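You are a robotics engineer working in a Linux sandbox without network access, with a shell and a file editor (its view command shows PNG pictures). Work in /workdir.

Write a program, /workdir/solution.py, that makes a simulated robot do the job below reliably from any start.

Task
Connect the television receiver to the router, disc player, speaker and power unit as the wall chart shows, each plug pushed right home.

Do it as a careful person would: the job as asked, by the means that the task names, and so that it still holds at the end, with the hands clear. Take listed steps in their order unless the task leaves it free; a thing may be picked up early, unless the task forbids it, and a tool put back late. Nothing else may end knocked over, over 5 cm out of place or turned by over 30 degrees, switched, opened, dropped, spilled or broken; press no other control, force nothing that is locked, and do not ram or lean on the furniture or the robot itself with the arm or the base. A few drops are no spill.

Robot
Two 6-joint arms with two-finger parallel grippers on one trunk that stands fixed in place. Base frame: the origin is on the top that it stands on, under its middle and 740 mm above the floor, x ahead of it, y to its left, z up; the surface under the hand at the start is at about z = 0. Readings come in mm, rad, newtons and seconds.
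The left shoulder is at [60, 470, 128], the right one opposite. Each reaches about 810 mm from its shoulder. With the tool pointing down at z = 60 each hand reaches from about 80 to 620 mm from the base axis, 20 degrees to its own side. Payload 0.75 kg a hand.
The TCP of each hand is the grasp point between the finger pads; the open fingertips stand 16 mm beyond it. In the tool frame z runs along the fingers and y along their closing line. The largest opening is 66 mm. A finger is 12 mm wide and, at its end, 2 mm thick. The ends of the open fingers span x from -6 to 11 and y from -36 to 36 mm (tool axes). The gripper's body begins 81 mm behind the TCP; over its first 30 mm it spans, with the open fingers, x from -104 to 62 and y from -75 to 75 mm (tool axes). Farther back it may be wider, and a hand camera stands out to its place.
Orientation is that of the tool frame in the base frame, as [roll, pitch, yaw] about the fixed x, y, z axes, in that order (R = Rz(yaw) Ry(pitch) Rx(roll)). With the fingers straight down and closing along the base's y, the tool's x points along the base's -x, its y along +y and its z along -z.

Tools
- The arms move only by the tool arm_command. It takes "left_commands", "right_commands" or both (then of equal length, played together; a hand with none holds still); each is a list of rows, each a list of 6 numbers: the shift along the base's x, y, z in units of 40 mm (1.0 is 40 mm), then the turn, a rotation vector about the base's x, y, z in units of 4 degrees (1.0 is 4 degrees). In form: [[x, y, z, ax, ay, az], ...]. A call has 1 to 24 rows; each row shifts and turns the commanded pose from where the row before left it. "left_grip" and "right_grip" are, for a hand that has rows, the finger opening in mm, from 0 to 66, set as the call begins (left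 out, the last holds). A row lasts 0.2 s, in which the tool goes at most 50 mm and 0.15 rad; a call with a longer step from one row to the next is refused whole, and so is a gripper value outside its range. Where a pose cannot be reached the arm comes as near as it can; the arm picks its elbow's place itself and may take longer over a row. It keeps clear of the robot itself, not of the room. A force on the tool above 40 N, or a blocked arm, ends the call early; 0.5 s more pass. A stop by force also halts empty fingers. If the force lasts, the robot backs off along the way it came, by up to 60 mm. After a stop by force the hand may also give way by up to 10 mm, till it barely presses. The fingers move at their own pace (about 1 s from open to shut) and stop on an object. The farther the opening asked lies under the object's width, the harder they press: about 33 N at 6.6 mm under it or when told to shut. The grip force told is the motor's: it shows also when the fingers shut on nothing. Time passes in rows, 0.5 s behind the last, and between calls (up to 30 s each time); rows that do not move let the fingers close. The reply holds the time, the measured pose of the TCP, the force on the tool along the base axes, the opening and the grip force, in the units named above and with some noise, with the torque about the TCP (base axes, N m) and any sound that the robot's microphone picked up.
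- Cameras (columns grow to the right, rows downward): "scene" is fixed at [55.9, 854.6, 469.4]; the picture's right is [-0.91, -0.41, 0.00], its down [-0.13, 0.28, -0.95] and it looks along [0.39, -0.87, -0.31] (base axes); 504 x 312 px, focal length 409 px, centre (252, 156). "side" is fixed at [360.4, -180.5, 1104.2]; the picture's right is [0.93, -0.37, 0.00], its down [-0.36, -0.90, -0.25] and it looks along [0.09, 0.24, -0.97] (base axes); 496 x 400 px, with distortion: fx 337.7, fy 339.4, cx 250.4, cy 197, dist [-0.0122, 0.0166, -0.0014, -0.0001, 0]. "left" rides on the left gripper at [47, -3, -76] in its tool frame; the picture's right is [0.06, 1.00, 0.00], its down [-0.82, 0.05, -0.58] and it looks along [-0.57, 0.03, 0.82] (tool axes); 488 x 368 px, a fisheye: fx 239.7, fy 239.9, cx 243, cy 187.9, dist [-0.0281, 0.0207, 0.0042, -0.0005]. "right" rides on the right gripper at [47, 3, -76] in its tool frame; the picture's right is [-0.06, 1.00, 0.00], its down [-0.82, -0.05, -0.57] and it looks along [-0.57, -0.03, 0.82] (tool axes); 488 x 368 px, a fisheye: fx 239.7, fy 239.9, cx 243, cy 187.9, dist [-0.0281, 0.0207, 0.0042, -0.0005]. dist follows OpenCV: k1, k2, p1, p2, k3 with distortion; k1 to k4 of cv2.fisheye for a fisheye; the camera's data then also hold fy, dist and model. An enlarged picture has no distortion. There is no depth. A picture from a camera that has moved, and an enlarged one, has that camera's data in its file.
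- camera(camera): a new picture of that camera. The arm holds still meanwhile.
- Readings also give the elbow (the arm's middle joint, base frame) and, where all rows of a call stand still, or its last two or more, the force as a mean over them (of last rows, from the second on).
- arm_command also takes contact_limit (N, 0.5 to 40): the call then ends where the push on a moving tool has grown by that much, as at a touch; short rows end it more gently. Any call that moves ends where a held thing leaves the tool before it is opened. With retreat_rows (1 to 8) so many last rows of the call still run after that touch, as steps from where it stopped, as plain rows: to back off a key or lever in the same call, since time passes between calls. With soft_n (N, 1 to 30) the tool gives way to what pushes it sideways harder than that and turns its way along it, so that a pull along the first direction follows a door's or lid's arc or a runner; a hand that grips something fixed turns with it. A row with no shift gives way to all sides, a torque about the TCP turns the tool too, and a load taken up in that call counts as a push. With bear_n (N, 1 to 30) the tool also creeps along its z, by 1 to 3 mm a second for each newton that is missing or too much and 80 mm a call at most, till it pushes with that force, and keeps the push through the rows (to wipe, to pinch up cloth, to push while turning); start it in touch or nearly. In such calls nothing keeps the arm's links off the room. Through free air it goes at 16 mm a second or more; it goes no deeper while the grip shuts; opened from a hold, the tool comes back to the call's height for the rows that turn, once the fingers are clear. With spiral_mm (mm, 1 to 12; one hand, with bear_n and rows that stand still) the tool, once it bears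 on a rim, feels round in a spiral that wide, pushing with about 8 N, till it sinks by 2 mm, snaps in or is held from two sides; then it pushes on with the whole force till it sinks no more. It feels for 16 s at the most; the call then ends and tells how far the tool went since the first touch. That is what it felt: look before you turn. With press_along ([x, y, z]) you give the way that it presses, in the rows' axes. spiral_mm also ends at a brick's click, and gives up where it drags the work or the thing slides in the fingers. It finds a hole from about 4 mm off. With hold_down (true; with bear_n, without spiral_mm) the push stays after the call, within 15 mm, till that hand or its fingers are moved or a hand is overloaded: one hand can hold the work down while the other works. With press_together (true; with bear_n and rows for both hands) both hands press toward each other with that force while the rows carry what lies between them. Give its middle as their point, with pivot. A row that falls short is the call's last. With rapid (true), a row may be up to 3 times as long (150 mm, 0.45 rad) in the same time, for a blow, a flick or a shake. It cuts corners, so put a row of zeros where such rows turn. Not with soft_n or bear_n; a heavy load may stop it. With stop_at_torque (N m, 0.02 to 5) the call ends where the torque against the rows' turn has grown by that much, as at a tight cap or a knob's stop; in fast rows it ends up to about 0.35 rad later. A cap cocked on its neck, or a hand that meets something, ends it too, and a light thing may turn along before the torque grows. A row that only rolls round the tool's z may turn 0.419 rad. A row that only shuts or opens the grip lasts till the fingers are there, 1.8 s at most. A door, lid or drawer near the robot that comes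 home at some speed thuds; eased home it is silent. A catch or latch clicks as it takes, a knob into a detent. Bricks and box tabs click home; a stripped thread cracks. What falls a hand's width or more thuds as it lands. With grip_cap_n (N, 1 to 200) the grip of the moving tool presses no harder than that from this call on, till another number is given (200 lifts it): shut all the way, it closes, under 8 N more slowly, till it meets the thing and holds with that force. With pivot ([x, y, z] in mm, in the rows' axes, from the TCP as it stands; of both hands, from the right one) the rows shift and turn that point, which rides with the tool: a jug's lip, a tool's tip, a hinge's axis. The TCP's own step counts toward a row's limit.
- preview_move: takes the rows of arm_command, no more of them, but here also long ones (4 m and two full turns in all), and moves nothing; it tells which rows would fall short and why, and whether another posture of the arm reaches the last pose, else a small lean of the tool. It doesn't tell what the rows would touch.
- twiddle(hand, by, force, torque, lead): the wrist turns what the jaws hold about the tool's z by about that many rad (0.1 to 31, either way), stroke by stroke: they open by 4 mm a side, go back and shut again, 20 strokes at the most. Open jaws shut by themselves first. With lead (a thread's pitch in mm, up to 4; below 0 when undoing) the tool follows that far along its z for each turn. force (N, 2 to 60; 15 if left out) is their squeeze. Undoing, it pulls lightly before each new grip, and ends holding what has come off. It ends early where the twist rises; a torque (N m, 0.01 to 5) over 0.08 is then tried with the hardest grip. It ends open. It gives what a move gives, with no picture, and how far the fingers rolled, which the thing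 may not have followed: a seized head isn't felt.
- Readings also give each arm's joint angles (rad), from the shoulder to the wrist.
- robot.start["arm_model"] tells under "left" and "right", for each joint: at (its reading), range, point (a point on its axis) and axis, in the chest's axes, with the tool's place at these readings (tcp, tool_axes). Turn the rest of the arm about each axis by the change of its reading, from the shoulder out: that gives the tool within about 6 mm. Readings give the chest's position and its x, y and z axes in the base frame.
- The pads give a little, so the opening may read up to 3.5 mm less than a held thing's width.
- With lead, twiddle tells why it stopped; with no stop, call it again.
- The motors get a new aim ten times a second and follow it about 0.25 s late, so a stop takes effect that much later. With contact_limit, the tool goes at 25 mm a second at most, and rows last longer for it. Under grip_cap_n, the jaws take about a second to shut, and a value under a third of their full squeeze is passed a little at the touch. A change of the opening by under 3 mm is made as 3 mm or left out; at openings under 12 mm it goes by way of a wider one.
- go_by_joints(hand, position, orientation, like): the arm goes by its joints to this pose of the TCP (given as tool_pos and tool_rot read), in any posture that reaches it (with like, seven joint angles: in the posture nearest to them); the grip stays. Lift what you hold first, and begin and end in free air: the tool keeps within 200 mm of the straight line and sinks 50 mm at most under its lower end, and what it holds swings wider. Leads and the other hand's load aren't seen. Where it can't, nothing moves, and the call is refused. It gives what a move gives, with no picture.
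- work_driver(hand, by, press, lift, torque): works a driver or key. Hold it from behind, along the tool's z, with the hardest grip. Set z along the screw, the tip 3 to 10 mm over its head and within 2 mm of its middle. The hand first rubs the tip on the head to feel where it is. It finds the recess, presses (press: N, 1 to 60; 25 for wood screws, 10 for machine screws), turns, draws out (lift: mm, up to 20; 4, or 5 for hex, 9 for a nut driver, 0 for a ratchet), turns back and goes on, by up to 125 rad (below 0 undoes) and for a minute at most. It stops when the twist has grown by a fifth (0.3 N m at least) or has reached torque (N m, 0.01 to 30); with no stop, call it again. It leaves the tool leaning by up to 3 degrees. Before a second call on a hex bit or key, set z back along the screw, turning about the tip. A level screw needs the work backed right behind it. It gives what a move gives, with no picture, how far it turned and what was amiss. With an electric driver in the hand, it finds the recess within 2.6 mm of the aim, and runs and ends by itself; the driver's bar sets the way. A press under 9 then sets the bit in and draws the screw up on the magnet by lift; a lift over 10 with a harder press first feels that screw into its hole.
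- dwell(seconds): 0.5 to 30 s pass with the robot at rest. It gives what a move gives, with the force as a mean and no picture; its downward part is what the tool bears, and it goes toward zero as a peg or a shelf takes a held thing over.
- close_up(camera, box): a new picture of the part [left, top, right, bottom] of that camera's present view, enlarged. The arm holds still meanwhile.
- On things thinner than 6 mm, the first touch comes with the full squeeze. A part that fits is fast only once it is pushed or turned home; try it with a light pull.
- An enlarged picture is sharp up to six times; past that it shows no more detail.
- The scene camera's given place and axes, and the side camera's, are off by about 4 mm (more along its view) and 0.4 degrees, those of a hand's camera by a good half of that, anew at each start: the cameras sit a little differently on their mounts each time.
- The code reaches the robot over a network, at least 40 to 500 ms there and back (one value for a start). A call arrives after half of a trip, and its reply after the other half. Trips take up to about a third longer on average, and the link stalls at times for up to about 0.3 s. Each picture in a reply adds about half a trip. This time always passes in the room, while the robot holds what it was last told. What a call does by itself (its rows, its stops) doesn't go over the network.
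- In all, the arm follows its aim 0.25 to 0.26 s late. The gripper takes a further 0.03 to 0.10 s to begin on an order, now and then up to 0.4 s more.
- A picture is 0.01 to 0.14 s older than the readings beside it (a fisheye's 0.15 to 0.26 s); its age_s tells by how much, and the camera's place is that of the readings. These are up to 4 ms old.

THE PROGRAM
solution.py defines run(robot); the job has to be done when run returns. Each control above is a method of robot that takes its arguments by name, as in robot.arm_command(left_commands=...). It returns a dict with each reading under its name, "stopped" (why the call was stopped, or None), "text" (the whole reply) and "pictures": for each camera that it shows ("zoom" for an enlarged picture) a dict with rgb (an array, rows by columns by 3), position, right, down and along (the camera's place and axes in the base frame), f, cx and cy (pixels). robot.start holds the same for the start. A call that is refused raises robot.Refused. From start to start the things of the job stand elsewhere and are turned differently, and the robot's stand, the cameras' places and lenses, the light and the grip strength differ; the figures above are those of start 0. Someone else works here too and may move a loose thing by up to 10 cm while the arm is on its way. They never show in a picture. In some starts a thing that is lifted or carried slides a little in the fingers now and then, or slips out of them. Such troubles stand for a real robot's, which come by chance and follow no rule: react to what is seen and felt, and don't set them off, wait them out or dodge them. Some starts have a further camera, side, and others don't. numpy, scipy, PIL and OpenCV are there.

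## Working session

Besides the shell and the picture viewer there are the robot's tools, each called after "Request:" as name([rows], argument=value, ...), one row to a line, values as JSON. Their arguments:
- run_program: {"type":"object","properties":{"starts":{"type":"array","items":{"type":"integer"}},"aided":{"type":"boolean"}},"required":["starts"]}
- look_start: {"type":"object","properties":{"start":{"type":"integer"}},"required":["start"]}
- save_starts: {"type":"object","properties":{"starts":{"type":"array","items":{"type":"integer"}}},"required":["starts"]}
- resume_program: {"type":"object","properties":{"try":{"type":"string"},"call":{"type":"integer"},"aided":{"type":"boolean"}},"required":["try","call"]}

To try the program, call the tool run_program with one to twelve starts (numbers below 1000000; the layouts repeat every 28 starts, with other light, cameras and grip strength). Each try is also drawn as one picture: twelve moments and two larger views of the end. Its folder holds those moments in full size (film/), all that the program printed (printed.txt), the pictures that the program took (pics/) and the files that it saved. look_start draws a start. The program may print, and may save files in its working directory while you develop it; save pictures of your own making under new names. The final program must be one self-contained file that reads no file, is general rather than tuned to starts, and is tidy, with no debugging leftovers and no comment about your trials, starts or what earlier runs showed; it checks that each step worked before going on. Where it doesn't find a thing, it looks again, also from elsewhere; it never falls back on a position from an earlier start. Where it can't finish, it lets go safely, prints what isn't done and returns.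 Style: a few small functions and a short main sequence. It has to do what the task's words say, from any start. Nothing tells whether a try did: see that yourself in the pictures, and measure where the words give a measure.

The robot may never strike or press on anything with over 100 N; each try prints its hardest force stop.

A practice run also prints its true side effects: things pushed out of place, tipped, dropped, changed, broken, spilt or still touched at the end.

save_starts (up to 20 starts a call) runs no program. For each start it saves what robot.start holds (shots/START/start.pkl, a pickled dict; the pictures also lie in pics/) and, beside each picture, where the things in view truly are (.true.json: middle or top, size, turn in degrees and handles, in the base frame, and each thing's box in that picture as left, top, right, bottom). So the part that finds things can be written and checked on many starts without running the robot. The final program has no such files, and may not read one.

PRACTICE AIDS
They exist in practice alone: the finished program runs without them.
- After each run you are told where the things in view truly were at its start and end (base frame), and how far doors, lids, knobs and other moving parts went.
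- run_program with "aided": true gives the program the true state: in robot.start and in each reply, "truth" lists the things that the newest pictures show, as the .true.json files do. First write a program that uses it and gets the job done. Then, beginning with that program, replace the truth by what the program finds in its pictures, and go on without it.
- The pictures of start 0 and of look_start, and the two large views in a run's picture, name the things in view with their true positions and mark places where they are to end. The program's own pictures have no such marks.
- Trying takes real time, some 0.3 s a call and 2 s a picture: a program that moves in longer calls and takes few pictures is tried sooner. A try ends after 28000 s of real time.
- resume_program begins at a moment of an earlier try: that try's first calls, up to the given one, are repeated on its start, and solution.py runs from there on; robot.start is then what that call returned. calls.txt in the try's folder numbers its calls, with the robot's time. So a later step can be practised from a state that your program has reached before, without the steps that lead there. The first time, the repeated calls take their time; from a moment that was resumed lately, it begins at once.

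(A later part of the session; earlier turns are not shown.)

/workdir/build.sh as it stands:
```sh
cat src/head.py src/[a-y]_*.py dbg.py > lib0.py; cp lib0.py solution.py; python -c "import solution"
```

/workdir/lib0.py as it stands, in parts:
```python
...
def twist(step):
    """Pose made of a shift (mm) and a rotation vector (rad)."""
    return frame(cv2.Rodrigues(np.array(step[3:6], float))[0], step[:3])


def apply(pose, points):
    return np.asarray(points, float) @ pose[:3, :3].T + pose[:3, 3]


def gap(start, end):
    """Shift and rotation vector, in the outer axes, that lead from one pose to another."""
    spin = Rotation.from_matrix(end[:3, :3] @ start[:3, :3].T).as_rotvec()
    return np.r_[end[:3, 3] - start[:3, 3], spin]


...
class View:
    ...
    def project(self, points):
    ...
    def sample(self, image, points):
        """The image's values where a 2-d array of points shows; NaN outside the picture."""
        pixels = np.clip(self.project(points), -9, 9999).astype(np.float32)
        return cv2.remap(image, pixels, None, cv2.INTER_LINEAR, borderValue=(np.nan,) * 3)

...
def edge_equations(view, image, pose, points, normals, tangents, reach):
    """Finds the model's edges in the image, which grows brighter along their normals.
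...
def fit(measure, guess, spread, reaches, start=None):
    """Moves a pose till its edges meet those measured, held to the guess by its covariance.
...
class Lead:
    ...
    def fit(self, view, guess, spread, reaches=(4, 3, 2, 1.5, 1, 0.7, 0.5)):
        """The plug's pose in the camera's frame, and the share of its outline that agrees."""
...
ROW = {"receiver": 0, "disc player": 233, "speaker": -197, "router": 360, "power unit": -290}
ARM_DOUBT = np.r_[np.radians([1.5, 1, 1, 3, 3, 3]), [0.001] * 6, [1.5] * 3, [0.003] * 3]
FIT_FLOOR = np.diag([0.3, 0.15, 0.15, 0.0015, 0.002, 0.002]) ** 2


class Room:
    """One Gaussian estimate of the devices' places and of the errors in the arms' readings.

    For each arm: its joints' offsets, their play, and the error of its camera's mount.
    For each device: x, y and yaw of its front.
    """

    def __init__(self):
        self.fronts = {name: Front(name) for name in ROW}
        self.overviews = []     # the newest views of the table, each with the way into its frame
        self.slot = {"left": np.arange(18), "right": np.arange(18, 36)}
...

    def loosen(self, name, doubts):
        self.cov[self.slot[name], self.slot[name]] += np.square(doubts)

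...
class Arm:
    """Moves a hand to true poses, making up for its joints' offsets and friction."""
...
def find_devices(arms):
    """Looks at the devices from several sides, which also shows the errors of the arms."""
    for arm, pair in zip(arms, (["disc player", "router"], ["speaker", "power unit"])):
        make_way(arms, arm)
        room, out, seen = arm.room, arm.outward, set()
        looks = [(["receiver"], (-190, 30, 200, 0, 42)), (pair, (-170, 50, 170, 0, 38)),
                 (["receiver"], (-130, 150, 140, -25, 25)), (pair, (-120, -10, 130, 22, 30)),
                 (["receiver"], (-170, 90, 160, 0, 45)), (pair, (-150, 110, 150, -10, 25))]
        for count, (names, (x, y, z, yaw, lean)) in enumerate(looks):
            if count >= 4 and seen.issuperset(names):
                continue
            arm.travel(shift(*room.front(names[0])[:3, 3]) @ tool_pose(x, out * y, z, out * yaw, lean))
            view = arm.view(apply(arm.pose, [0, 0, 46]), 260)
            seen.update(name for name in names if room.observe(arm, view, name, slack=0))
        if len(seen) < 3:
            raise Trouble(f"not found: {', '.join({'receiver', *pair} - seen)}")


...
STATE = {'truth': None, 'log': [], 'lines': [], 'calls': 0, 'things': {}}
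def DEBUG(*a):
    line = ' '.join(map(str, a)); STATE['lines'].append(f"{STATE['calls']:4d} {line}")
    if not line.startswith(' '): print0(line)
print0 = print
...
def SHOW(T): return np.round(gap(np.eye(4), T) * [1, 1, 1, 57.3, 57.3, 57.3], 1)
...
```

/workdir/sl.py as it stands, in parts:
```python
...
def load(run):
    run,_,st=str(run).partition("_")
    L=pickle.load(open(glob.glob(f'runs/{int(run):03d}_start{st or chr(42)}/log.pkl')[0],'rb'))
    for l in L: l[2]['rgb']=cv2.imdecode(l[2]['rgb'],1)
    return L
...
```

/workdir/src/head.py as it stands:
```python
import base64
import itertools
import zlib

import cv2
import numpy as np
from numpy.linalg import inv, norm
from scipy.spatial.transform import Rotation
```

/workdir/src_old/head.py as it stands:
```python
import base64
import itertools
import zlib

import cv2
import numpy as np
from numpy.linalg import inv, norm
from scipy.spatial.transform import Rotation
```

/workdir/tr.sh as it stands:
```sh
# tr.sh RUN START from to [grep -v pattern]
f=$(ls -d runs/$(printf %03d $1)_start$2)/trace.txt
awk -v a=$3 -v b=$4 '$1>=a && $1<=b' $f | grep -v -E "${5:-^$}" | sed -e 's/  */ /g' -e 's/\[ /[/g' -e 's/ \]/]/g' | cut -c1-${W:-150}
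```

```bash
cd /workdir; cat src/i_hand.py src/j_job.py dbg.py sm.py
```

```text
# ---------------------------------------------------------------- taking a plug and laying it down

def choose_grasp(arm, lead, view, plug, tool):
    """Fits a grasp between what lies round a plug.

    Gives the tool's pose, the opening, whether the grasp is fit for pushing the plug home,
    and whether a cord lies over the plug's front.
    """
    to_camera = inv(arm.room.camera(arm, view))
    others = clutter(view) * (1 - lead.silhouette(view, to_camera @ plug))

    def gaps(pose, xs):
        aside, along = np.meshgrid(np.arange(0, 14.5, 0.5), xs)
        sides = [np.stack([along, side * (lead.width / 2 + aside), 0 * along + 14], -1) for side in (1, -1)]
        taken = [np.nan_to_num(view.sample(others, apply(to_camera @ pose, side))).sum(0) > 1.5 for side in sides]
        return np.array([aside[0, lane.argmax()] if lane.any() else 18 for lane in taken])

    options = []
    for along, merit in ((0, 9), (-3, 8), (2, 7), (-6, 6), (9, 1), (-18, 0)):
        pose = shift(*along * plug[:3, 0]) @ tool
        free = gaps(pose, np.arange(-9, 12))
        good = free.min() >= 5 and merit > 1
        options.append((min(free.min(), 8) + 0.1 * merit + 10 * good, pose, free, good))
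    _, pose, free, good = max(options, key=lambda option: option[0])
    DEBUG("  gaps", [o[2].tolist() for o in options], "ahead", gaps(pose, np.arange(-32, -9)))
    covered = gaps(pose, np.arange(-32, -9)).min() < 2
    left, right = np.clip(free / 2 - 1, 1.5, 8)
    pose = shift(z=3 if free.min() < 4 else 0) @ pose @ shift(0, (left - right) / 2)
    return pose, lead.width + left + right, good, covered


def grip_plug(arm, lead, plug, lean, flip=0):
    """Looks at a plug from nearby and grips it.

    Gives its pose in the tool's frame, whether it can be pushed home so, and whether it is covered.
    """
    hover = grasp_pose(lead, plug, lean, flip) @ HOVER
    arm.travel(shift(z=60) @ hover, grip=40)
    arm.move(hover, step=15)
    view = arm.view(middle(plug), 160)
    plug = see_plug(arm, lead, view, plug, [4, 4, 1.5, 0.05, 0.05, 0.07])
    if plug is None:
        raise Trouble(f"the {lead.name} plug isn't where it was seen")
    tool, opening, good, covered = choose_grasp(arm, lead, view, plug, grasp_pose(lead, plug, lean, flip))
    way = tool[:3, :3] @ SIGHT
    arm.move(short_of(tool, 55), step=12, grip=opening)
    arm.move(short_of(tool, 28), step=8)
    for _ in range(3):
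        arm.creep(short_of(tool, 20), way, run_up=5)
        if norm(np.cross(gap(arm.pose, tool)[:3], way)) < 1:
            break
    arm.creep(tool, way, force=0)
    held = inv(arm.pose) @ plug
    held[1, 3] -= middle(held)[1]
    DEBUG("  down", SHOW(inv(tool) @ arm.pose), arm.reply[arm.side + "_ft_force"])
    arm.grip(0)
    DEBUG("  gripped", arm.opening, "good" if good else "POOR", "COVERED" if covered else "")
    if not (lead.width - 3.6 if good else 2) < arm.opening < lead.width + 0.5:
        arm.grip(opening)
        arm.move(short_of(arm.pose, 55), step=10)
        raise Trouble(f"the fingers haven't got the {lead.name} plug alone")
    return held, good, covered


def lift(arm, held, covered):
    """Lifts a gripped plug, after drawing it out from under any cord."""
    if covered:
        arm.move(shift(z=7) @ arm.pose @ held @ shift(-45) @ inv(held), step=6)
    target = lifted(arm.room, arm.pose, held)
    arm.move(short_of(arm.pose, 45), target, step=10)


def let_go(arm, lead):
    arm.grip(lead.width + 12)
    arm.move(shift(-15, 0, 50) @ arm.pose, step=10)


def lay_down(arm, lead, socket, held):
    """Lays the held plug on a free part of the table before its socket."""
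    patch = np.stack([*np.meshgrid(np.arange(-45, 20, 2), np.arange(-30, 31, 2)), np.full((31, 33), 3)], -1)
    view, to_camera = arm.room.overviews[0]
    taken, places = clutter(view), spare_places(arm.room, socket)
    costs = [np.nan_to_num(view.sample(taken, apply(to_camera @ shift(*place), patch)), nan=0.1).mean()
             + 0.001 * rank for rank, place in enumerate(places)]
    DEBUG("  places", np.round(costs, 2))
    for rank in np.argsort(costs):
        laid = on_table(lead, held, places[rank])
        if workable(arm, [shift(z=50) @ laid, laid], 4):
            break
    arm.move(shift(z=50) @ laid, step=15)
    arm.move(shift(z=12) @ laid, step=10)
    arm.move(laid, step=4, free=False)
    let_go(arm, lead)


# ---------------------------------------------------------------- pushing a plug home

def in_socket(arm, socket, held, ahead):
    """Where a point of the held plug's axis, so far ahead of its body, is in the socket's frame."""
    return apply(inv(arm.room.socket(*socket)) @ arm.pose @ held, [ahead, 0, 0])


def line_up(arm, lead, socket, held):
    """Brings the plug's tip right before the socket; gives the plug's pose in the tool's frame."""
    def before(distance, aside=0, rise=0):
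        return at_socket(arm.room, lead, socket, held, -distance, aside * arm.outward, rise)

    for distance, aside, rise in ((50, 22, 60), (60, -25, 60), (70, 45, 40)):
        arm.move(before(distance, aside, rise), step=18)
        if see_device(arm, socket, slack=15):
            break
    else:
        raise Trouble(f"the {socket[0]} isn't where it was seen")
    held = see_held(arm, lead, held)
    if not workable(arm, [before(30, 0, 30), before(22), before(-lead.tip)], 3):
        raise Trouble(f"the {lead.name} plug sits badly in the fingers")
    way = arm.room.socket(*socket)[:3, 0]
    arm.move(before(30, 0, 30), before(22), step=10)
    arm.creep(before(12), way, run_up=5)
    held = see_held(arm, lead, held)
    see_device(arm, socket)
    if not workable(arm, [before(12), before(-lead.tip)], 3):
        raise Trouble(f"the {lead.name} plug has slid in the fingers")
    for count in range(6):
        arm.creep(before(3), way, run_up=5)
        DEBUG("  creep", in_socket(arm, socket, held, lead.tip).round(1))
        if count and norm(in_socket(arm, socket, held, lead.tip)[1:]) < 0.6:
            break
    return held


def push(arm, lead, socket, held, most):
    """Pushes in short steps, harder where the plug resists; gives the depth and whether it snapped.

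    A plug whose tip is in already is set straight about the place where it passes the rim.
    """
    room, way = arm.room, arm.room.socket(*socket)[:3, 0]
    depth = in_socket(arm, socket, held, lead.tip)[0]
    aside, rise = in_socket(arm, socket, held, 3)[1:] * (depth > 2)
    force, boost, snapped = 0, 0, False
    SNAP("push", lead.name, socket, held); DEBUG("  anchor", round(aside, 1), round(rise, 1), SHOW(inv(room.socket(*socket)) @ arm.pose @ held))
    while not snapped and force <= most and depth < lead.tip + 55:
        try:
            arm.creep(at_socket(room, lead, socket, held, depth + 2.5, aside, rise + boost), way, force=force)
        except Trouble:
            force = np.inf
        snapped, error = arm.heard("snap"), in_socket(arm, socket, held, lead.tip)
        DEBUG("  push", force, error.round(1), arm.reply[arm.side + "_ft_force"], "SNAP" * snapped)
        gain, depth = error[0] - depth, error[0]
        boost = np.clip(boost + rise - error[2], -4, 4)
        force = force + 3 if gain < 1.2 else max(force - 2, 0) if gain > 3.5 else force
    arm.relax()
    if depth > lead.tip + 2.5:
        room.slide(socket[0], depth - lead.tip + 4 * (not snapped))
    return depth, snapped


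def push_home(arm, lead, socket, held):
    """Pushes a plug whose tip is in, each time straightened anew; tells whether it snapped."""
    for _ in range(3):
        held = see_held(arm, lead, held, pitch_doubt=0.08)
        if push(arm, lead, socket, held, 28)[1]:
            return True
    return False


def insert(arm, lead, socket, held):
    """Pushes the held plug into its socket and lets go of it; tells whether it snapped home."""
    for _ in range(3):
        held = line_up(arm, lead, socket, held)
        depth, snapped = push(arm, lead, socket, held, 9)
        if snapped or depth > 2:
            snapped = snapped or push_home(arm, lead, socket, held)
            let_go(arm, lead)
            return snapped
        arm.move(arm.pose @ held @ shift(-25) @ inv(held), step=6)
    raise Trouble(f"the {lead.name} plug doesn't go into the {socket[0]}")


def make_sure(arm, lead, socket, snapped):
    """Looks at a plug and pushes it again unless it is home; tells whether it is, None if it is gone."""
    for again in (True, True, False):
        out = standing_out(arm, lead, socket)
        DEBUG("  standing out", out)
        if out is None:
            return None
        if out < (2.5 if snapped else 1.5) or not again:
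            return out < 2.5
        held, _, _ = grip_plug(arm, lead, arm.room.socket(*socket) @ shift(-out), 40)
        snapped = push_home(arm, lead, socket, held)
        let_go(arm, lead)

# ---------------------------------------------------------------- the job

WIRING = {      # as the wall chart has it
    "network": [("receiver", "NETWORK"), ("router", "NETWORK")],
    "video": [("receiver", "VIDEO IN"), ("disc player", "VIDEO OUT")],
    "audio": [("receiver", "AUDIO OUT"), ("speaker", "AUDIO IN")],
    "power": [("power unit", "POWER"), ("receiver", "POWER")],
}
# Leads whose sockets interleave have to cross. The outer plug of the second one goes in
# first, so that no plug is carried across a cord that is fast at both ends.
STEPS = [("video", 1), ("network", 2), ("video", 2), ("power", 1), ("audio", 2), ("power", 2)]


def place_plug(arms, lead, wanted, home):
    """Takes one loose plug of a lead to a wanted socket, or else to a better place on the table."""
    sockets = WIRING[lead.name]
    plugs = find_plugs(arms, lead, sockets, [socket for socket in sockets if socket in home])
    plug, socket = next_pair(arms[0].room, plugs, sockets, wanted)
    direct = plan_insertion(arms, lead, plug, socket)
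    arm, *grasp = direct or plan_relay(arms, lead, plug, socket)
    DEBUG(" PLAN", lead.name, socket, arm.side, grasp, plug[:2, 3].round(), round(heading(plug)))
    make_way(arms, arm)
    held, good, covered = grip_plug(arm, lead, plug, *grasp)
    try:
        lift(arm, held, covered)
        if not (direct and good):
            DEBUG("relay", lead.name, "crowded" if direct else "reach")
            return lay_down(arm, lead, socket, held)
        snapped = insert(arm, lead, socket, held)
    except Trouble:
        if arm.opening > 2 and arm.reply[arm.side + "_grasp_force"] > 5:
            arm.move(lifted(arm.room, arm.pose, held), step=10)
            lay_down(arm, lead, socket, held)
        raise
    home[socket] = False
    home[socket] = make_sure(arm, lead, socket, snapped)
    if home[socket] is None:
        del home[socket]


def connect(arms, lead, sockets, home):
    """Works on a lead till these sockets hold its plugs, or it has been tried often enough."""
    troubled = False
    for _ in range(4 + 2 * len(sockets)):
        wanted = [socket for socket in sockets if socket not in home]
        if not wanted:
            break
        SNAP("connect", lead.name, home)
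        try:
            for socket in wanted * troubled:
                find_again(arms, socket)
            troubled = False
            place_plug(arms, lead, wanted, home)
        except Trouble as trouble:
            print("trying again:", trouble)
            troubled = True


def work(arms, home):
    for name, count in STEPS:
        connect(arms, Lead(name), WIRING[name][:count], home)


def run(robot):
    room = Room()
    arms = [Arm(robot, side, room) for side in ("left", "right")]
    home = {}       # for each socket that holds its plug: whether that is right home
    find_devices(arms)
    work(arms, home)
    for arm in arms:
        park(arm)
    for name, sockets in WIRING.items():
        for device, label in sockets:
            if not home.get((device, label)):
                print(f"not done: the {name} plug isn't home in {label} of the {device}")


import pickle, time
np.set_printoptions(suppress=True, linewidth=200, precision=2)
STATE = {'truth': None, 'log': [], 'lines': [], 'calls': 0, 'things': {}}
def DEBUG(*a):
    line = ' '.join(map(str, a)); STATE['lines'].append(f"{STATE['calls']:4d} {line}")
    if not line.startswith(' '): print0(line)
print0 = print
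def print(*a): DEBUG(*a)
def SHOW(T): return np.round(gap(np.eye(4), T) * [1, 1, 1, 57.3, 57.3, 57.3], 1)
def LOG(tag, name, view, *more):
    lens = dict(view.lens); lens['rgb'] = cv2.imencode('.jpg', lens['rgb'], [1, 96])[1]
    STATE['log'].append((tag, name, lens, STATE['calls'], *more))
def TRUE(lead, pose):
    ts = [t for t in STATE['truth'] or [] if t['name'] == lead.name + ' plug']
    if not ts: return ''
    c = apply(pose, [lead.tip / 2 - 20, 0, 0])
    t = min(ts, key=lambda t: norm(np.array(t['centre']) - c))
    return f"| true-est {np.round(np.array(t['centre']) - c, 1)} yaw {(t['yaw'] + 90 - heading(pose) + 180) % 360 - 180:.0f} tilt {t['tilt']} vs {np.degrees(np.arccos(pose[2, 0])):.0f} at {t['centre']} {t.get('foot_top_z')}"
class Proxy:
    def __init__(self, robot): self.robot = robot; self.start = robot.start
    def __getattr__(self, name):
        f = getattr(self.robot, name)
        if not callable(f) or isinstance(f, type): return f
        def call(**k):
            r = f(**k); STATE['calls'] += 1
            t = r.get('truth')
            if t is not None: STATE['truth'] = t['things'] if isinstance(t, dict) else t
            for l in r['text'].split('\n'):
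                if l.startswith('heard') and 'snap' not in l or 'short' in l or 'stopped' in l: DEBUG('!', l[:200])
            return r
        return call
ARMS = []
_init = Arm.__init__
def _init2(self, *a): _init(self, *a); ARMS.append(self)
Arm.__init__ = _init2
def SNAP(tag, *args):
    room = ARMS[0].room
    STATE.setdefault('snaps', {})[STATE['calls'], tag] = pickle.dumps((room.mean, room.cov, [(a.aim, a.sag, a.joints, a.opening) for a in ARMS], args))
class Fake:
    def __init__(s, start): s.start = start
def RESUME(robot, run, call, tag):
    start, snaps = pickle.load(open(f'/workdir/runs/{run}/snaps.pkl', 'rb'))
    room = Room(); room.mean, room.cov, states, args = pickle.loads(snaps[call, tag])
    arms = [Arm(Fake(start), side, room) for side in ('left', 'right')]
    for a, s in zip(arms, states): a.aim, a.sag, a.joints, a.opening = s; a.robot = robot; a.reply = robot.start
    STATE['calls'] = call; STATE['start'] = start
    return arms, args
run0 = run
def run(robot):
    t = time.process_time()
    try: run0(Proxy(robot))
    finally:
        print0('calls', STATE['calls'], 'cpu', round(time.process_time() - t))
        pickle.dump((STATE.get('start', robot.start), STATE.get('snaps')), open('snaps.pkl', 'wb')); pickle.dump(STATE['log'], open('log.pkl', 'wb')); open('trace.txt', 'w').write('\n'.join(STATE['lines']) + '\n')
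"""sm.py RUN_START...: one line for each plug"""
import sys,re,glob
for run in sys.argv[1:]:
    r,_,st=run.partition('_')
    for d in sorted(glob.glob(f'runs/{int(r):03d}_start{st or "*"}')):
        out=[]; print('==',d[5:]); cur=''; last=None
        for l in open(d+'/trace.txt'):
            n,_,t=l.strip().partition(' '); t=t.strip()
            if last and not t.startswith('push'): cur+=last; last=None
            if t.startswith('PLAN'):
                if cur: print(cur)
                m=re.match(r"PLAN (\w+) \('(\w+).*'\) (\w+) \[(.*?)\] \[(.*?)\] (\S+)",t)
                cur=f"{n} {m[1][:3]}>{m[2][:3]} {m[3][0]}{m[4].replace(' ','')} @{','.join(x.rstrip('.') for x in m[5].split())},{m[6]}"
            elif t.startswith('push'):
                m=re.match(r'push (\S+) \[\s*(\S+)',t); last=f" F{m[1]}:{float(m[2]):.0f}{'S' if 'SNAP' in t else ''}"
            elif t.startswith('standing'): v=t.split()[-1]; cur+=' out'+(v if v=='None' else f'{float(v):.1f}')
            elif t.startswith('gripped'): cur+=' '+t[8:].replace(' good','').strip()
            elif not l[5:].startswith(' '): cur+=f' [{n} {t[:70]}]'
        print(cur)
```

```bash
cd /workdir; sh build.sh; ls shots | sort -n | tr '\n' ' '; cat > mounts.py <<'E'
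import pickle, glob, numpy as np
from lib0 import *
class F:
    def __init__(s, st): s.start = st
rows={'left':[], 'right':[]}
for n in sorted(int(x.split('/')[1]) for x in glob.glob('shots/*/start.pkl')):
    st=pickle.load(open(f'shots/{n}/start.pkl','rb'))
    room=Room.__new__(Room)
    for side in rows:
        a=Arm(F(st),side,room); p=st['pictures'][side]
        rows[side].append(np.r_[n,a.mount[:3,3],Rotation.from_matrix(a.mount[:3,:3]).as_euler('xyz',degrees=True),p['f'],p['cx'],p['cy'],p['dist'][0]*100])
for side in rows:
    r=np.array(rows[side]); print0(side); print0(r[:10]); print0('mean',r.mean(0)); print0('std',r.std(0))
E
python mounts.py
```

```text
0 1 2 3 4 5 6 7 8 9 10 11 12 13 14 15 16 17 18 19 20 21 22 23 24 25 26 27 left
[[  0.    47.72  -3.31 -75.83 -35.1    0.    86.6  239.7  243.   187.9   -2.81]
 [  1.    46.53  -2.91 -76.02 -35.17   0.04  86.59 239.7  243.   187.9   -2.81]
 [  2.    46.94  -2.2  -75.87 -35.15   0.01  86.57 239.7  243.   187.9   -2.81]
 [  3.    46.97  -3.21 -75.93 -35.04  -0.02  86.58 239.7  243.   187.9   -2.81]
 [  4.    46.71  -2.53 -76.02 -35.09  -0.01  86.38 239.7  243.   187.9   -2.81]
 [  5.    47.17  -3.01 -76.22 -35.17  -0.05  86.56 239.7  243.   187.9   -2.81]
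 [  6.    46.47  -2.42 -76.32 -35.17   0.03  86.55 239.7  243.   187.9   -2.81]
 [  7.    46.38  -2.61 -76.22 -35.1   -0.05  86.55 239.7  243.   187.9   -2.81]
 [  8.    46.58  -2.61 -76.02 -35.16  -0.13  86.49 239.7  243.   187.9   -2.81]
 [  9.    46.55  -2.81 -76.08 -35.19   0.05  86.49 239.7  243.   187.9   -2.81]]
mean [ 13.5   46.93  -2.73 -75.99 -35.12   0.01  86.56 239.7  243.   187.9   -2.81]
std [8.08 0.4  0.34 0.14 0.06 0.06 0.07 0.   0.   0.   0.  ]
right
[[  0.    47.61   2.44 -75.61 -35.     0.04  93.44 239.7  243.   187.9   -2.81]
 [  1.    46.74   2.63 -75.48 -35.08  -0.05  93.52 239.7  243.   187.9   -2.81]
 [  2.    46.96   3.27 -75.02 -35.13   0.03  93.44 239.7  243.   187.9   -2.81]
 [  3.    47.26   2.41 -75.31 -35.09  -0.    93.47 239.7  243.   187.9   -2.81]
 [  4.    46.88   2.63 -75.41 -35.09   0.01  93.24 239.7  243.   187.9   -2.81]
 [  5.    47.25   2.44 -75.67 -35.13   0.02  93.42 239.7  243.   187.9   -2.81]
 [  6.    46.64   2.71 -75.38 -35.14   0.1   93.47 239.7  243.   187.9   -2.81]
 [  7.    46.63   2.66 -75.28 -35.07  -0.04  93.45 239.7  243.   187.9   -2.81]
 [  8.    46.63   3.11 -75.38 -35.11  -0.1   93.35 239.7  243.   187.9   -2.81]
 [  9.    46.35   2.74 -75.68 -35.15   0.09  93.35 239.7  243.   187.9   -2.81]]
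mean [ 13.5   46.88   2.78 -75.43 -35.11   0.02  93.42 239.7  243.   187.9   -2.81]
std [8.08 0.34 0.26 0.17 0.05 0.06 0.08 0.   0.   0.   0.  ]
```

```bash
cd /workdir; cat > fing.py <<'E'
import pickle, glob, numpy as np, sys
from lib0 import *
class F:
    def __init__(s, st): s.start = st
side='left'; tiles=[]
for n in [0,1,2,9,13,20]:
    st=pickle.load(open(f'shots/{n}/start.pkl','rb'))
    a=Arm(F(st),side,Room.__new__(Room)); im=st['pictures'][side]['rgb']
    im=cv2.resize(im[130:368,40:448],None,None,1.6,1.6,cv2.INTER_CUBIC)
    for x in (-6,6):
        for y in (-35,-33,33,35):
            p=a.wide.project(apply(inv(a.mount),[x,y,16]))
            cv2.circle(im,tuple(int(v) for v in ((p+0.5-[40,130])*1.6)),1,(255,0,0),-1)
    tiles.append(im)
im=np.vstack([np.hstack(tiles[i:i+2]) for i in (0,2,4)])
cv2.imwrite('v/a.png',im[...,::-1])
E
python fing.py
```

```text
(no output)
```

View /workdir/v/a.png

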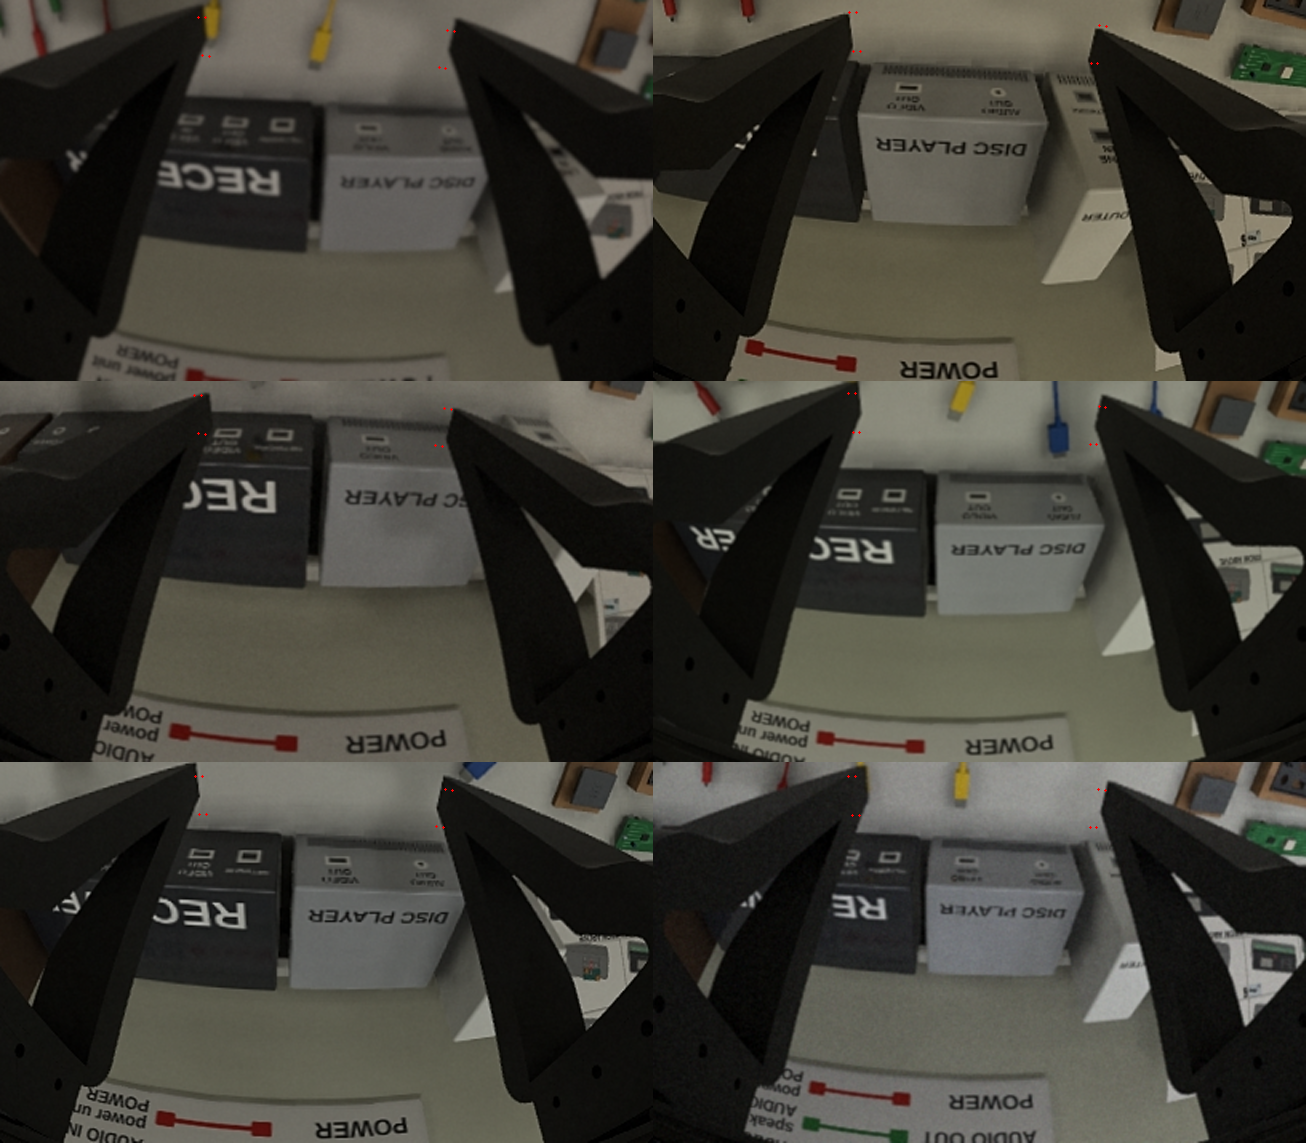

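```bash
cd /workdir; cat > calib_finger.py <<'E'
import pickle, glob, numpy as np, sys
from lib0 import *
class F:
    def __init__(s, st): s.start = st
data=[]
for n in range(28):
    st=pickle.load(open(f'shots/{n}/start.pkl','rb'))
    for side in ('left','right'):
        a=Arm(F(st),side,Room.__new__(Room)); data.append((n,side,a.wide,a.mount,a.opening))
print0(set(d[4] for d in data))
pickle.dump(data,open('fingers.pkl','wb'))
# average picture on the planes y=+-33
tiles=[]
for sgn in (1,-1):
    zs,xs=np.meshgrid(np.arange(-80,30,0.2),np.arange(30,-50,-0.2))
    acc=[]
    for n,side,v,m,o in data:
        acc.append(v.sample(v.grey,apply(inv(m),np.stack([xs,0*xs+33*sgn,zs],-1))))
    im=np.nan_to_num(np.nanmedian(acc,0)); im=np.clip(np.sqrt(im/140)*255,0,255).astype(np.uint8)
    im=cv2.cvtColor(im,cv2.COLOR_GRAY2BGR)
    for z in range(-80,30,10):
        for x in range(-50,31,10): cv2.circle(im,(int((z+80)*5),int((30-x)*5)),2 if x or z else 4,(0,0,255),-1)
    tiles.append(im)
cv2.imwrite('v/a.png',np.hstack(tiles))
E
python calib_finger.py 2>&1 | tail -3
```

```text
/workdir/calib_finger.py:19: RuntimeWarning: All-NaN slice encountered
  im=np.nan_to_num(np.nanmedian(acc,0)); im=np.clip(np.sqrt(im/140)*255,0,255).astype(np.uint8)
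{65.9, 66.0, 66.1}
```

View /workdir/v/a.png

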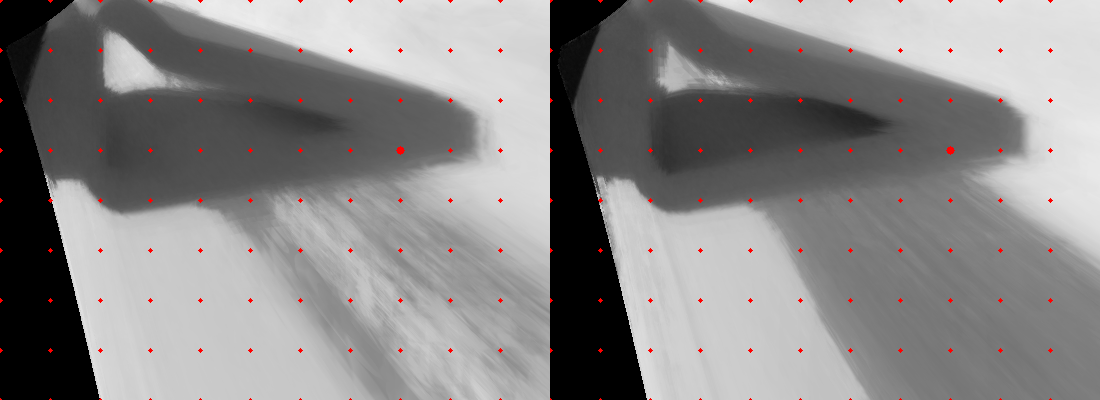

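```bash
cd /workdir; cat > calib_finger2.py <<'E'
import pickle, numpy as np, sys
from lib0 import *
data=pickle.load(open('fingers.pkl','rb'))
# (x,y,z) -> (x,y,z), brighter side
SEG=np.array([[[-2.5,33,13],[-12,33,-52]],[[-0.5,33,15.3],[5.5,33,15.3]],[[5.5,35.5,13],[15,42,-15]]],float)
def edges(SEG):
    P,N,T,I=[],[],[],[]
    for k,(a,b) in enumerate(SEG):
        for sgn in (1,-1):
            n=int(norm(b-a)); s=np.linspace(0,1,n)
            p=(a+(b-a)*s[:,None])*[1,sgn,1]; t=(b-a)*[1,sgn,1]/norm(b-a)
            nn=np.cross(t,[0,1,0]); nn/=norm(nn); nn*=np.sign(nn@(p[0]-[2.5,0,0]))
            P.append(p);N.append(np.tile(nn,(n,1)));T.append(np.tile(t,(n,1)));I.append(np.c_[np.full(n,k),s,np.full(n,sgn)])
    return [np.concatenate(c) for c in (P,N,T,I)]
for it in range(5):
    P,N,T,I=edges(SEG); res=[]; errs=[]
    for n,side,v,m,o in data:
        img=40*np.log(v.grey+10)
        def measure(pose,reach):
            off,sl,sig,con=edge_equations(v,img,pose,P,N,T,reach)
            return off,sl,sig,0.2*np.clip(con/2-0.25,0,1)
        guess=inv(m)
        J=np.zeros((6,6))
        for k in range(6): J[:,k]=gap(np.eye(4),m@inv(m@twist(np.eye(6)[k]*1e-4)))/1e-4
        spread=J@np.diag([2.]*3+[0.004]*3)**2@J.T
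        pose,info=fit(measure,guess,spread,(6,6,4,3,2,1.5,1,1))
        off,_,sig,tr=measure(pose,1.5); off[tr<0.05]=np.nan
        res.append(off); errs.append(np.r_[gap(np.eye(4),inv(m)@inv(pose))*[1,1,1,57.3,57.3,57.3],np.mean(abs(off)<0.4),np.nanmedian(off), gap(np.eye(4),m@pose)[:3]])
    res=np.array(res); errs=np.array(errs)
    print0(it,'mean',errs.mean(0),'std',errs.std(0),'min share',errs[:,6].min())
    mean=twist(np.r_[errs[:,:3].mean(0),np.radians(errs[:,3:6].mean(0))])
    med=np.nanmedian(res,0)
    for k in range(3):
        sel=(I[:,0]==k)&np.isfinite(med); c=np.polyfit(I[sel,1],med[sel],1); nn=N[I[:,0]==k][0]
        d=np.mean([np.mean(med[sel&(I[:,2]==s)])*s for s in (1,-1)])
        SEG[k,0]+=nn*c[1]; SEG[k,1]+=nn*(c[0]+c[1]); print0('  seg',k,c,'asym',round(d,2),'rms',np.nanstd(res[:,I[:,0]==k]-med[I[:,0]==k]).round(2))
    SEG[:,:,[0,2]]+=errs[:,8:].mean(0)[[0,2]]
print0(SEG); print0(errs[::2][:14]); print0(errs[1::2].mean(0),errs[::2].mean(0))
E
python calib_finger2.py 2>&1 | tail -36
```

```text
  seg 2 [-0.23  0.15] asym -0.0 rms 0.27
2 mean [ 0.06 -0.9   0.24 -0.54  0.02  0.04  0.74  0.13  0.1  -0.1  -0.27] std [1.03 1.25 1.55 0.21 0.28 0.23 0.1  0.12 1.52 1.18 1.41] min share 0.2722772277227723
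  seg 0 [0.16 0.08] asym 0.0 rms 0.4
  seg 1 [-0.23 -0.64] asym 0.05 rms 0.55
  seg 2 [-0.09  0.18] asym 0.01 rms 0.21
3 mean [ 0.09 -0.84  0.16 -0.44  0.05  0.05  0.83  0.07 -0.02 -0.18 -0.25] std [1.05 1.3  1.9  0.2  0.31 0.24 0.08 0.07 1.55 1.24 1.79] min share 0.5495049504950495
  seg 0 [ 0.19 -0.01] asym -0.01 rms 0.36
  seg 1 [ 0.15 -0.09] asym 0.02 rms 0.32
  seg 2 [-0.05  0.1 ] asym -0.0 rms 0.18
4 mean [ 0.08 -0.57  0.04 -0.34  0.06  0.06  0.85  0.02  0.   -0.18 -0.08] std [1.04 1.26 1.96 0.2  0.31 0.24 0.08 0.07 1.56 1.25 1.82] min share 0.5643564356435643
  seg 0 [ 0.14 -0.04] asym -0.01 rms 0.36
  seg 1 [-0.02  0.01] asym 0.01 rms 0.28
  seg 2 [-0.06  0.05] asym -0.01 rms 0.18
[[[ -1.07  33.    15.45]
  [-11.65  33.   -49.39]]

 [[  0.7   33.    15.37]
  [  6.7   33.    15.28]]

 [[  8.16  35.5   15.95]
  [ 15.82  42.   -12.65]]]
[[-0.01 -0.35  3.21 -0.43 -0.4   0.02  0.84 -0.08  2.15  0.49 -2.48]
 [ 1.8  -2.86 -0.55 -0.03  0.04 -0.36  0.92  0.03 -2.71 -1.69 -1.17]
 [-1.22 -1.69 -1.5   0.01 -0.59 -0.36  0.78 -0.03 -2.12  2.31  0.23]
 [ 0.46 -1.02  1.03 -0.37 -0.33  0.    0.87  0.01  0.25  0.03 -1.12]
 [ 1.45 -0.63 -3.28 -0.28 -0.01  0.05  0.86 -0.12 -2.11 -1.31  2.56]
 [ 0.99  0.78  1.93 -0.86 -0.04  0.17  0.91  0.03  2.81 -1.12 -0.46]
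 [-0.25 -2.33 -1.16 -0.02 -0.37 -0.39  0.88  0.03 -2.49  1.   -0.38]
 [ 0.44 -0.06  1.17 -0.58 -0.15  0.29  0.82  0.07  1.37 -0.32 -0.54]
 [-0.76  0.91 -0.38 -0.25 -0.17  0.14  0.89 -0.05  0.93  0.95  1.04]
 [-0.17  0.35 -0.93 -0.43 -0.18 -0.08  0.89  0.05  0.35  0.44  1.3 ]
 [ 1.31 -0.92  1.11 -0.37  0.11 -0.03  0.87 -0.06  0.3  -1.51 -1.13]
 [ 0.01  0.7  -1.37 -0.12  0.1  -0.05  0.81 -0.06 -0.06 -0.16  1.63]
 [ 1.14 -1.   -0.19 -0.38 -0.08 -0.06  0.9   0.01 -0.49 -0.98 -0.1 ]
 [ 1.38  0.12  0.46 -0.56 -0.03 -0.02  0.94  0.08  1.02 -1.4   0.14]]
[-0.41 -0.49  0.08 -0.36  0.26  0.22  0.84  0.05  0.12 -0.01 -0.06] [ 0.58 -0.65  0.   -0.33 -0.13 -0.1   0.85 -0.01 -0.12 -0.36 -0.11]
```

```bash
cd /workdir; sed -i 's/for it in range(5):/for it in range(8):/; s/\[0.004\]\*3/[0.0002 if it<7 else 0.0035]*3/; s/^SEG=.*/SEG=np.array([[[-1.5,33,13],[-11.6,33,-49]],[[1.5,33,15.3],[6,33,15.3]],[[8.6,35.5,14],[15.8,42,-12.6]]],float)/' calib_finger2.py; python calib_finger2.py 2>&1 | tail -34 | grep -v '^$' | cut -c1-190
```

```text
  seg 0 [-0.   -0.02] asym 0.01 rms 0.44
  seg 1 [-0.02 -0.06] asym 0.11 rms 0.73
  seg 2 [-0.   -0.01] asym 0.02 rms 0.21
6 mean [ 0.15  0.03 -0.03 -0.    0.    0.    0.76 -0.01 -0.01 -0.14  0.04] std [1.23 1.37 1.8  0.   0.   0.   0.11 0.06 1.52 1.23 1.68] min share 0.5106382978723404
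  seg 0 [ 0.01 -0.02] asym 0.01 rms 0.44
  seg 1 [-0.02 -0.02] asym 0.1 rms 0.72
  seg 2 [ 0.   -0.01] asym 0.02 rms 0.21
7 mean [ 0.09 -0.02  0.1   0.01  0.06  0.06  0.85  0.02  0.02 -0.19 -0.11] std [1.03 1.27 1.95 0.17 0.26 0.22 0.08 0.05 1.55 1.25 1.82] min share 0.5851063829787234
  seg 0 [-0.01  0.05] asym -0.01 rms 0.36
  seg 1 [ 0.07 -0.04] asym 0.02 rms 0.26
  seg 2 [0.01 0.01] asym -0.0 rms 0.19
[[[ -1.28  33.    13.35]
  [-11.87  33.   -48.57]]
 [[  1.4   33.    15.3 ]
  [  5.91  33.    15.24]]
 [[  8.72  35.5   14.46]
  [ 15.57  42.   -12.24]]]
[[-0.12  0.13  3.3  -0.1  -0.34  0.03  0.87 -0.05  2.17  0.5  -2.55]
 [ 1.76 -2.29 -0.53  0.32  0.07 -0.34  0.89  0.03 -2.69 -1.7  -1.15]
 [-1.35 -1.41 -1.18  0.24 -0.46 -0.28  0.79 -0.02 -2.02  2.23 -0.06]
 [ 0.41 -0.42  1.04 -0.01 -0.29  0.01  0.87  0.01  0.26  0.02 -1.09]
 [ 1.29 -0.09 -3.22  0.07  0.08  0.08  0.88 -0.08 -2.11 -1.29  2.51]
 [ 0.91  1.41  1.97 -0.44  0.01  0.19  0.91  0.03  2.81 -1.12 -0.46]
 [-0.4  -1.89 -1.06  0.26 -0.25 -0.34  0.87  0.03 -2.45  0.97 -0.44]
 [ 0.38  0.59  1.2  -0.17 -0.11  0.3   0.82  0.05  1.38 -0.33 -0.51]
 [-0.88  1.44 -0.37  0.08 -0.11  0.15  0.91 -0.04  0.92  0.98  1.06]
 [-0.29  0.9  -0.89 -0.09 -0.11 -0.07  0.87  0.03  0.36  0.45  1.31]
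 [ 1.29 -0.34  1.21  0.01  0.12 -0.02  0.89 -0.04  0.32 -1.5  -1.2 ]
 [-0.    1.22 -1.3   0.2   0.11 -0.03  0.83 -0.06 -0.03 -0.17  1.6 ]
 [ 1.04 -0.43 -0.13 -0.01 -0.02 -0.04  0.89  0.02 -0.47 -0.98 -0.13]
 [ 1.33  0.79  0.49 -0.13  0.   -0.01  0.94  0.09  1.02 -1.4   0.16]]
[-0.32  0.06  0.12 -0.01  0.21  0.2   0.83  0.04  0.13 -0.01 -0.06] [ 0.5  -0.1   0.08  0.03 -0.09 -0.08  0.86  0.   -0.1  -0.36 -0.15]
```

```bash
cd /workdir; python - <<'E'
import re
p='src/e_room.py'; s=open(p).read()
s=s.replace("""[0.001] * 6, [1.5] * 3, [0.003] * 3]""","""[0.001] * 6, 1.3, 1.3, 2.2, [0.004] * 3]""")
s=s.replace("""

class Room:""","""
FINGER_EDGES = np.array([       # of an open finger as its camera sees it, in the tool's frame
    [(-1.3, 33, 13.35), (-11.9, 33, -48.6)], [(1.4, 33, 15.3), (5.9, 33, 15.25)],
    [(8.7, 35.5, 14.45), (15.55, 42, -12.25)]])


def finger_outline():
    \"\"\"Points on both fingers' edges, with outward normals and tangents.\"\"\"
    found = []
    for start, end in np.vstack([FINGER_EDGES, FINGER_EDGES * [1, -1, 1]]):
        points = np.linspace(start, end, int(norm(end - start)))
        tangent, normal = (way / norm(way) for way in (end - start, np.cross(end - start, [0, 1, 0])))
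        found.append(np.broadcast_arrays(points, normal * np.sign(normal @ (start - [2.5, 0, 0])), tangent))
    return [np.concatenate(column) for column in zip(*found)]


class Room:""",1).replace('0.002]) ** 2\n\nFINGER','0.002]) ** 2\nFINGER')
s=s.replace("""    def loosen(self""","""    def see_fingers(self, arm):
        \"\"\"Finds the error of a camera's mount from where it shows the open fingers.\"\"\"
        slot, image = self.slot[arm.side][12:], 40 * np.log(arm.wide.grey + 10)
        points, normals, tangents = finger_outline()
        to_camera, spread = inv(arm.mount), self.cov[np.ix_(slot, slot)]
        edges = apply(to_camera, points), normals @ to_camera[:3, :3].T, tangents @ to_camera[:3, :3].T

        def measure(pose, reach):
            offsets, slopes, sigma, contrast = edge_equations(arm.wide, image, pose, *edges, reach)
            return offsets, slopes, sigma, 0.2 * np.clip(contrast / 2 - 0.25, 0, 1)

        pose, information = fit(measure, np.eye(4), spread, (6, 6, 4, 3, 2, 1.5, 1, 1))
        DEBUG("  fingers", SHOW(inv(pose)), np.mean(abs(measure(pose, 1.5)[0]) < 0.4))
        if np.mean(abs(measure(pose, 1.5)[0]) < 0.4) > 0.45:
            self.mean[slot] = gap(np.eye(4), inv(pose))
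            self.cov[np.ix_(slot, slot)] = inv(inv(spread) + information) + spread / 30

    def loosen(self""")
open(p,'w').write(s)
p='src/g_look.py'; s=open(p).read()
s=s.replace("""        room, out, seen = arm.room, arm.outward, set()
""","""        room, out, seen = arm.room, arm.outward, set()
        room.see_fingers(arm)
""")
open(p,'w').write(s)
E
sh build.sh; python - <<'E'
import pickle
from lib0 import *
class F:
    def __init__(s, st): s.start = st
room=Room()
for n in (0,1,2):
    st=pickle.load(open(f'shots/{n}/start.pkl','rb')); room.cov[12:18,12:18]=np.diag(ARM_DOUBT[12:]**2)
    room.see_fingers(Arm(F(st),'left',room)); print0(np.sqrt(np.diag(room.cov)[12:18])*[1,1,1,57,57,57])
print0(STATE['lines'])
E
python sm.py 26_1; W=110 sh tr.sh 26 1 100 260 "obs\|spot\|gaps" | grep -A28 "PLAN video" | head -90
```

```text
[0.28 0.3  0.45 0.11 0.1  0.07]
[0.28 0.3  0.45 0.11 0.09 0.07]
[0.28 0.31 0.46 0.12 0.1  0.07]
['   0   fingers [-0.1  0.2  3.2 -0.1 -0.4  0. ] 0.8617021276595744', '   0   fingers [ 1.7 -2.1 -0.6  0.4  0.1 -0.3] 0.9202127659574468', '   0   fingers [-1.3 -1.3 -1.3  0.3 -0.5 -0.3] 0.7925531914893617']
== 026_start1
23 vid>rec l40 @364,255,9 18.7 F9:0 F9:-0 F9:0 [93 trying again: the video plug doesn't go into the receiver]
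99 vid>rec l40 @371,-2,-20 18.7 F9:2 F12:9S out0.4
140 net>rec l40 @381,96,-3 13.0 F9:8 F9:11S out0.7
183 net>rou l40 @386,200,-2 13.0 F6:13S out0.0
217 vid>dis l40 @316,328,88 18.7 F9:5 F12:10S out-0.2
262 pow>pow r40 @437,-72,-1 11.5 F9:51 F24:9S out0.2
327 aud>rec r40 @447,-193,-34 10.8 F9:10 F12:14S out0.0
369 aud>spe r40 @388,-281,-50 11.2 POOR [378 relay audio crowded]
386 aud>spe r40 @372,-182,-26 10.8 F9:11 F9:14S out1.2
432 pow>rec r40 @417,27,64 11.5 F9:3 F15:10S out-0.4
 217 PLAN video ('disc player', 'VIDEO OUT') left [40] [316. 328.] 88
 220 plug share 0.75 [1.7 1.9 -1.5 1.4 2.2 0.4] | true-est [2.8 -2.5 2.] yaw -0 tilt 90 vs 90 at [316.0, 312.0
 220 gaps [[18, 18], [18, 18], [18, 18], [18, 18], [18, 18], [18, 18]] ahead [18 18]
 225 down [1.4 0.2 -3.4 0.3 -0. 0.1] [1.2, -5.6, 10.3]
 226 gripped 18.7 good 
 230 obs left disc player score 0.75 support 1038 [-0.4 0.1 -0.3 0. 0. 0.]
 231 held share 0.67 [-1.8 -0.1 0.1 -0.8 1.2 0.2] | true-est [2.5 0.5 0.8] yaw 1 tilt 90 vs 91 at [423.0, 219.
 234 held share 0.67 [0.3 -0.5 0.3 0. -0.2 0.2] | true-est [2.8 0.7 1.] yaw 0 tilt 91 vs 90 at [462.0, 200.0, 
 235 obs left disc player score 1.00 support 649 [-0.1 -0.4 -0.6 0. 0.1 -0.1]
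 236 creep [-2.5 -0.1 -1.4]
 237 creep [-3.6 -0.3 0.3]
 237 anchor -0.0 0.0 [-12.6 -0.3 0.3 -0.3 -0.1 0.2]
 238 push 0 [-1.2 -0.1 0.1] [-5.3, 4.9, 0.3] 
 239 push 0 [1.1 -0.6 -0.2] [-4.7, 4.1, 1.2] 
 240 push 0 [1.3 -0.7 -0.3] [-8.8, 7.2, 2.6] 
 241 push 3 [2.3 -0.4 -0.2] [-13.0, 7.3, 3.4] 
 242 push 6 [3.8 -0.3 -0.4] [-14.7, 7.1, 1.4] 
 243 push 6 [4.1 -0.6 -0.5] [-14.9, 6.2, 2.5] 
 244 push 9 [5.2 -0.9 -0.2] [-16.2, 4.2, 0.0] 
 246 held share 0.68 [-0.1 0.1 -0.2 0.1 0.3 -0.2] | true-est [2.7 -0.3 1.] yaw 0 tilt 90 vs 91 at [479.0, 197.
 246 anchor -1.0 -0.2 [-4.4 -1. -0.2 0.4 0.7 -0.1]
 247 push 0 [4.6 -0.9 -0.6] [-8.0, 2.6, 6.7] 
 248 push 3 [4.8 -0.8 -0.6] [-13.4, 5.4, 4.7] 
 249 push 6 [5.3 -0.8 -0.6] [-15.4, 5.0, 2.4] 
 250 push 9 [5.7 -0.7 -0.6] [-19.1, 7.8, 1.8] 
 251 push 12 [8.3 -0.4 0.2] [-10.7, -0.2, -8.5] 
 252 push 12 [9.8 -0.2 -0.7] [-19.5, 7.0, 0.3] SNAP
 256 obs left disc player score 0.67 support 1038 [0.9 -0.4 0.2 0. 0. 0.3]
 257 plug share 0.75 [0.2 0.1 0. -0.2 0.5 0.1] | true-est [3. -0.2 0.9] yaw 0 tilt 91 vs 90 at [484.0, 198.0, 
```

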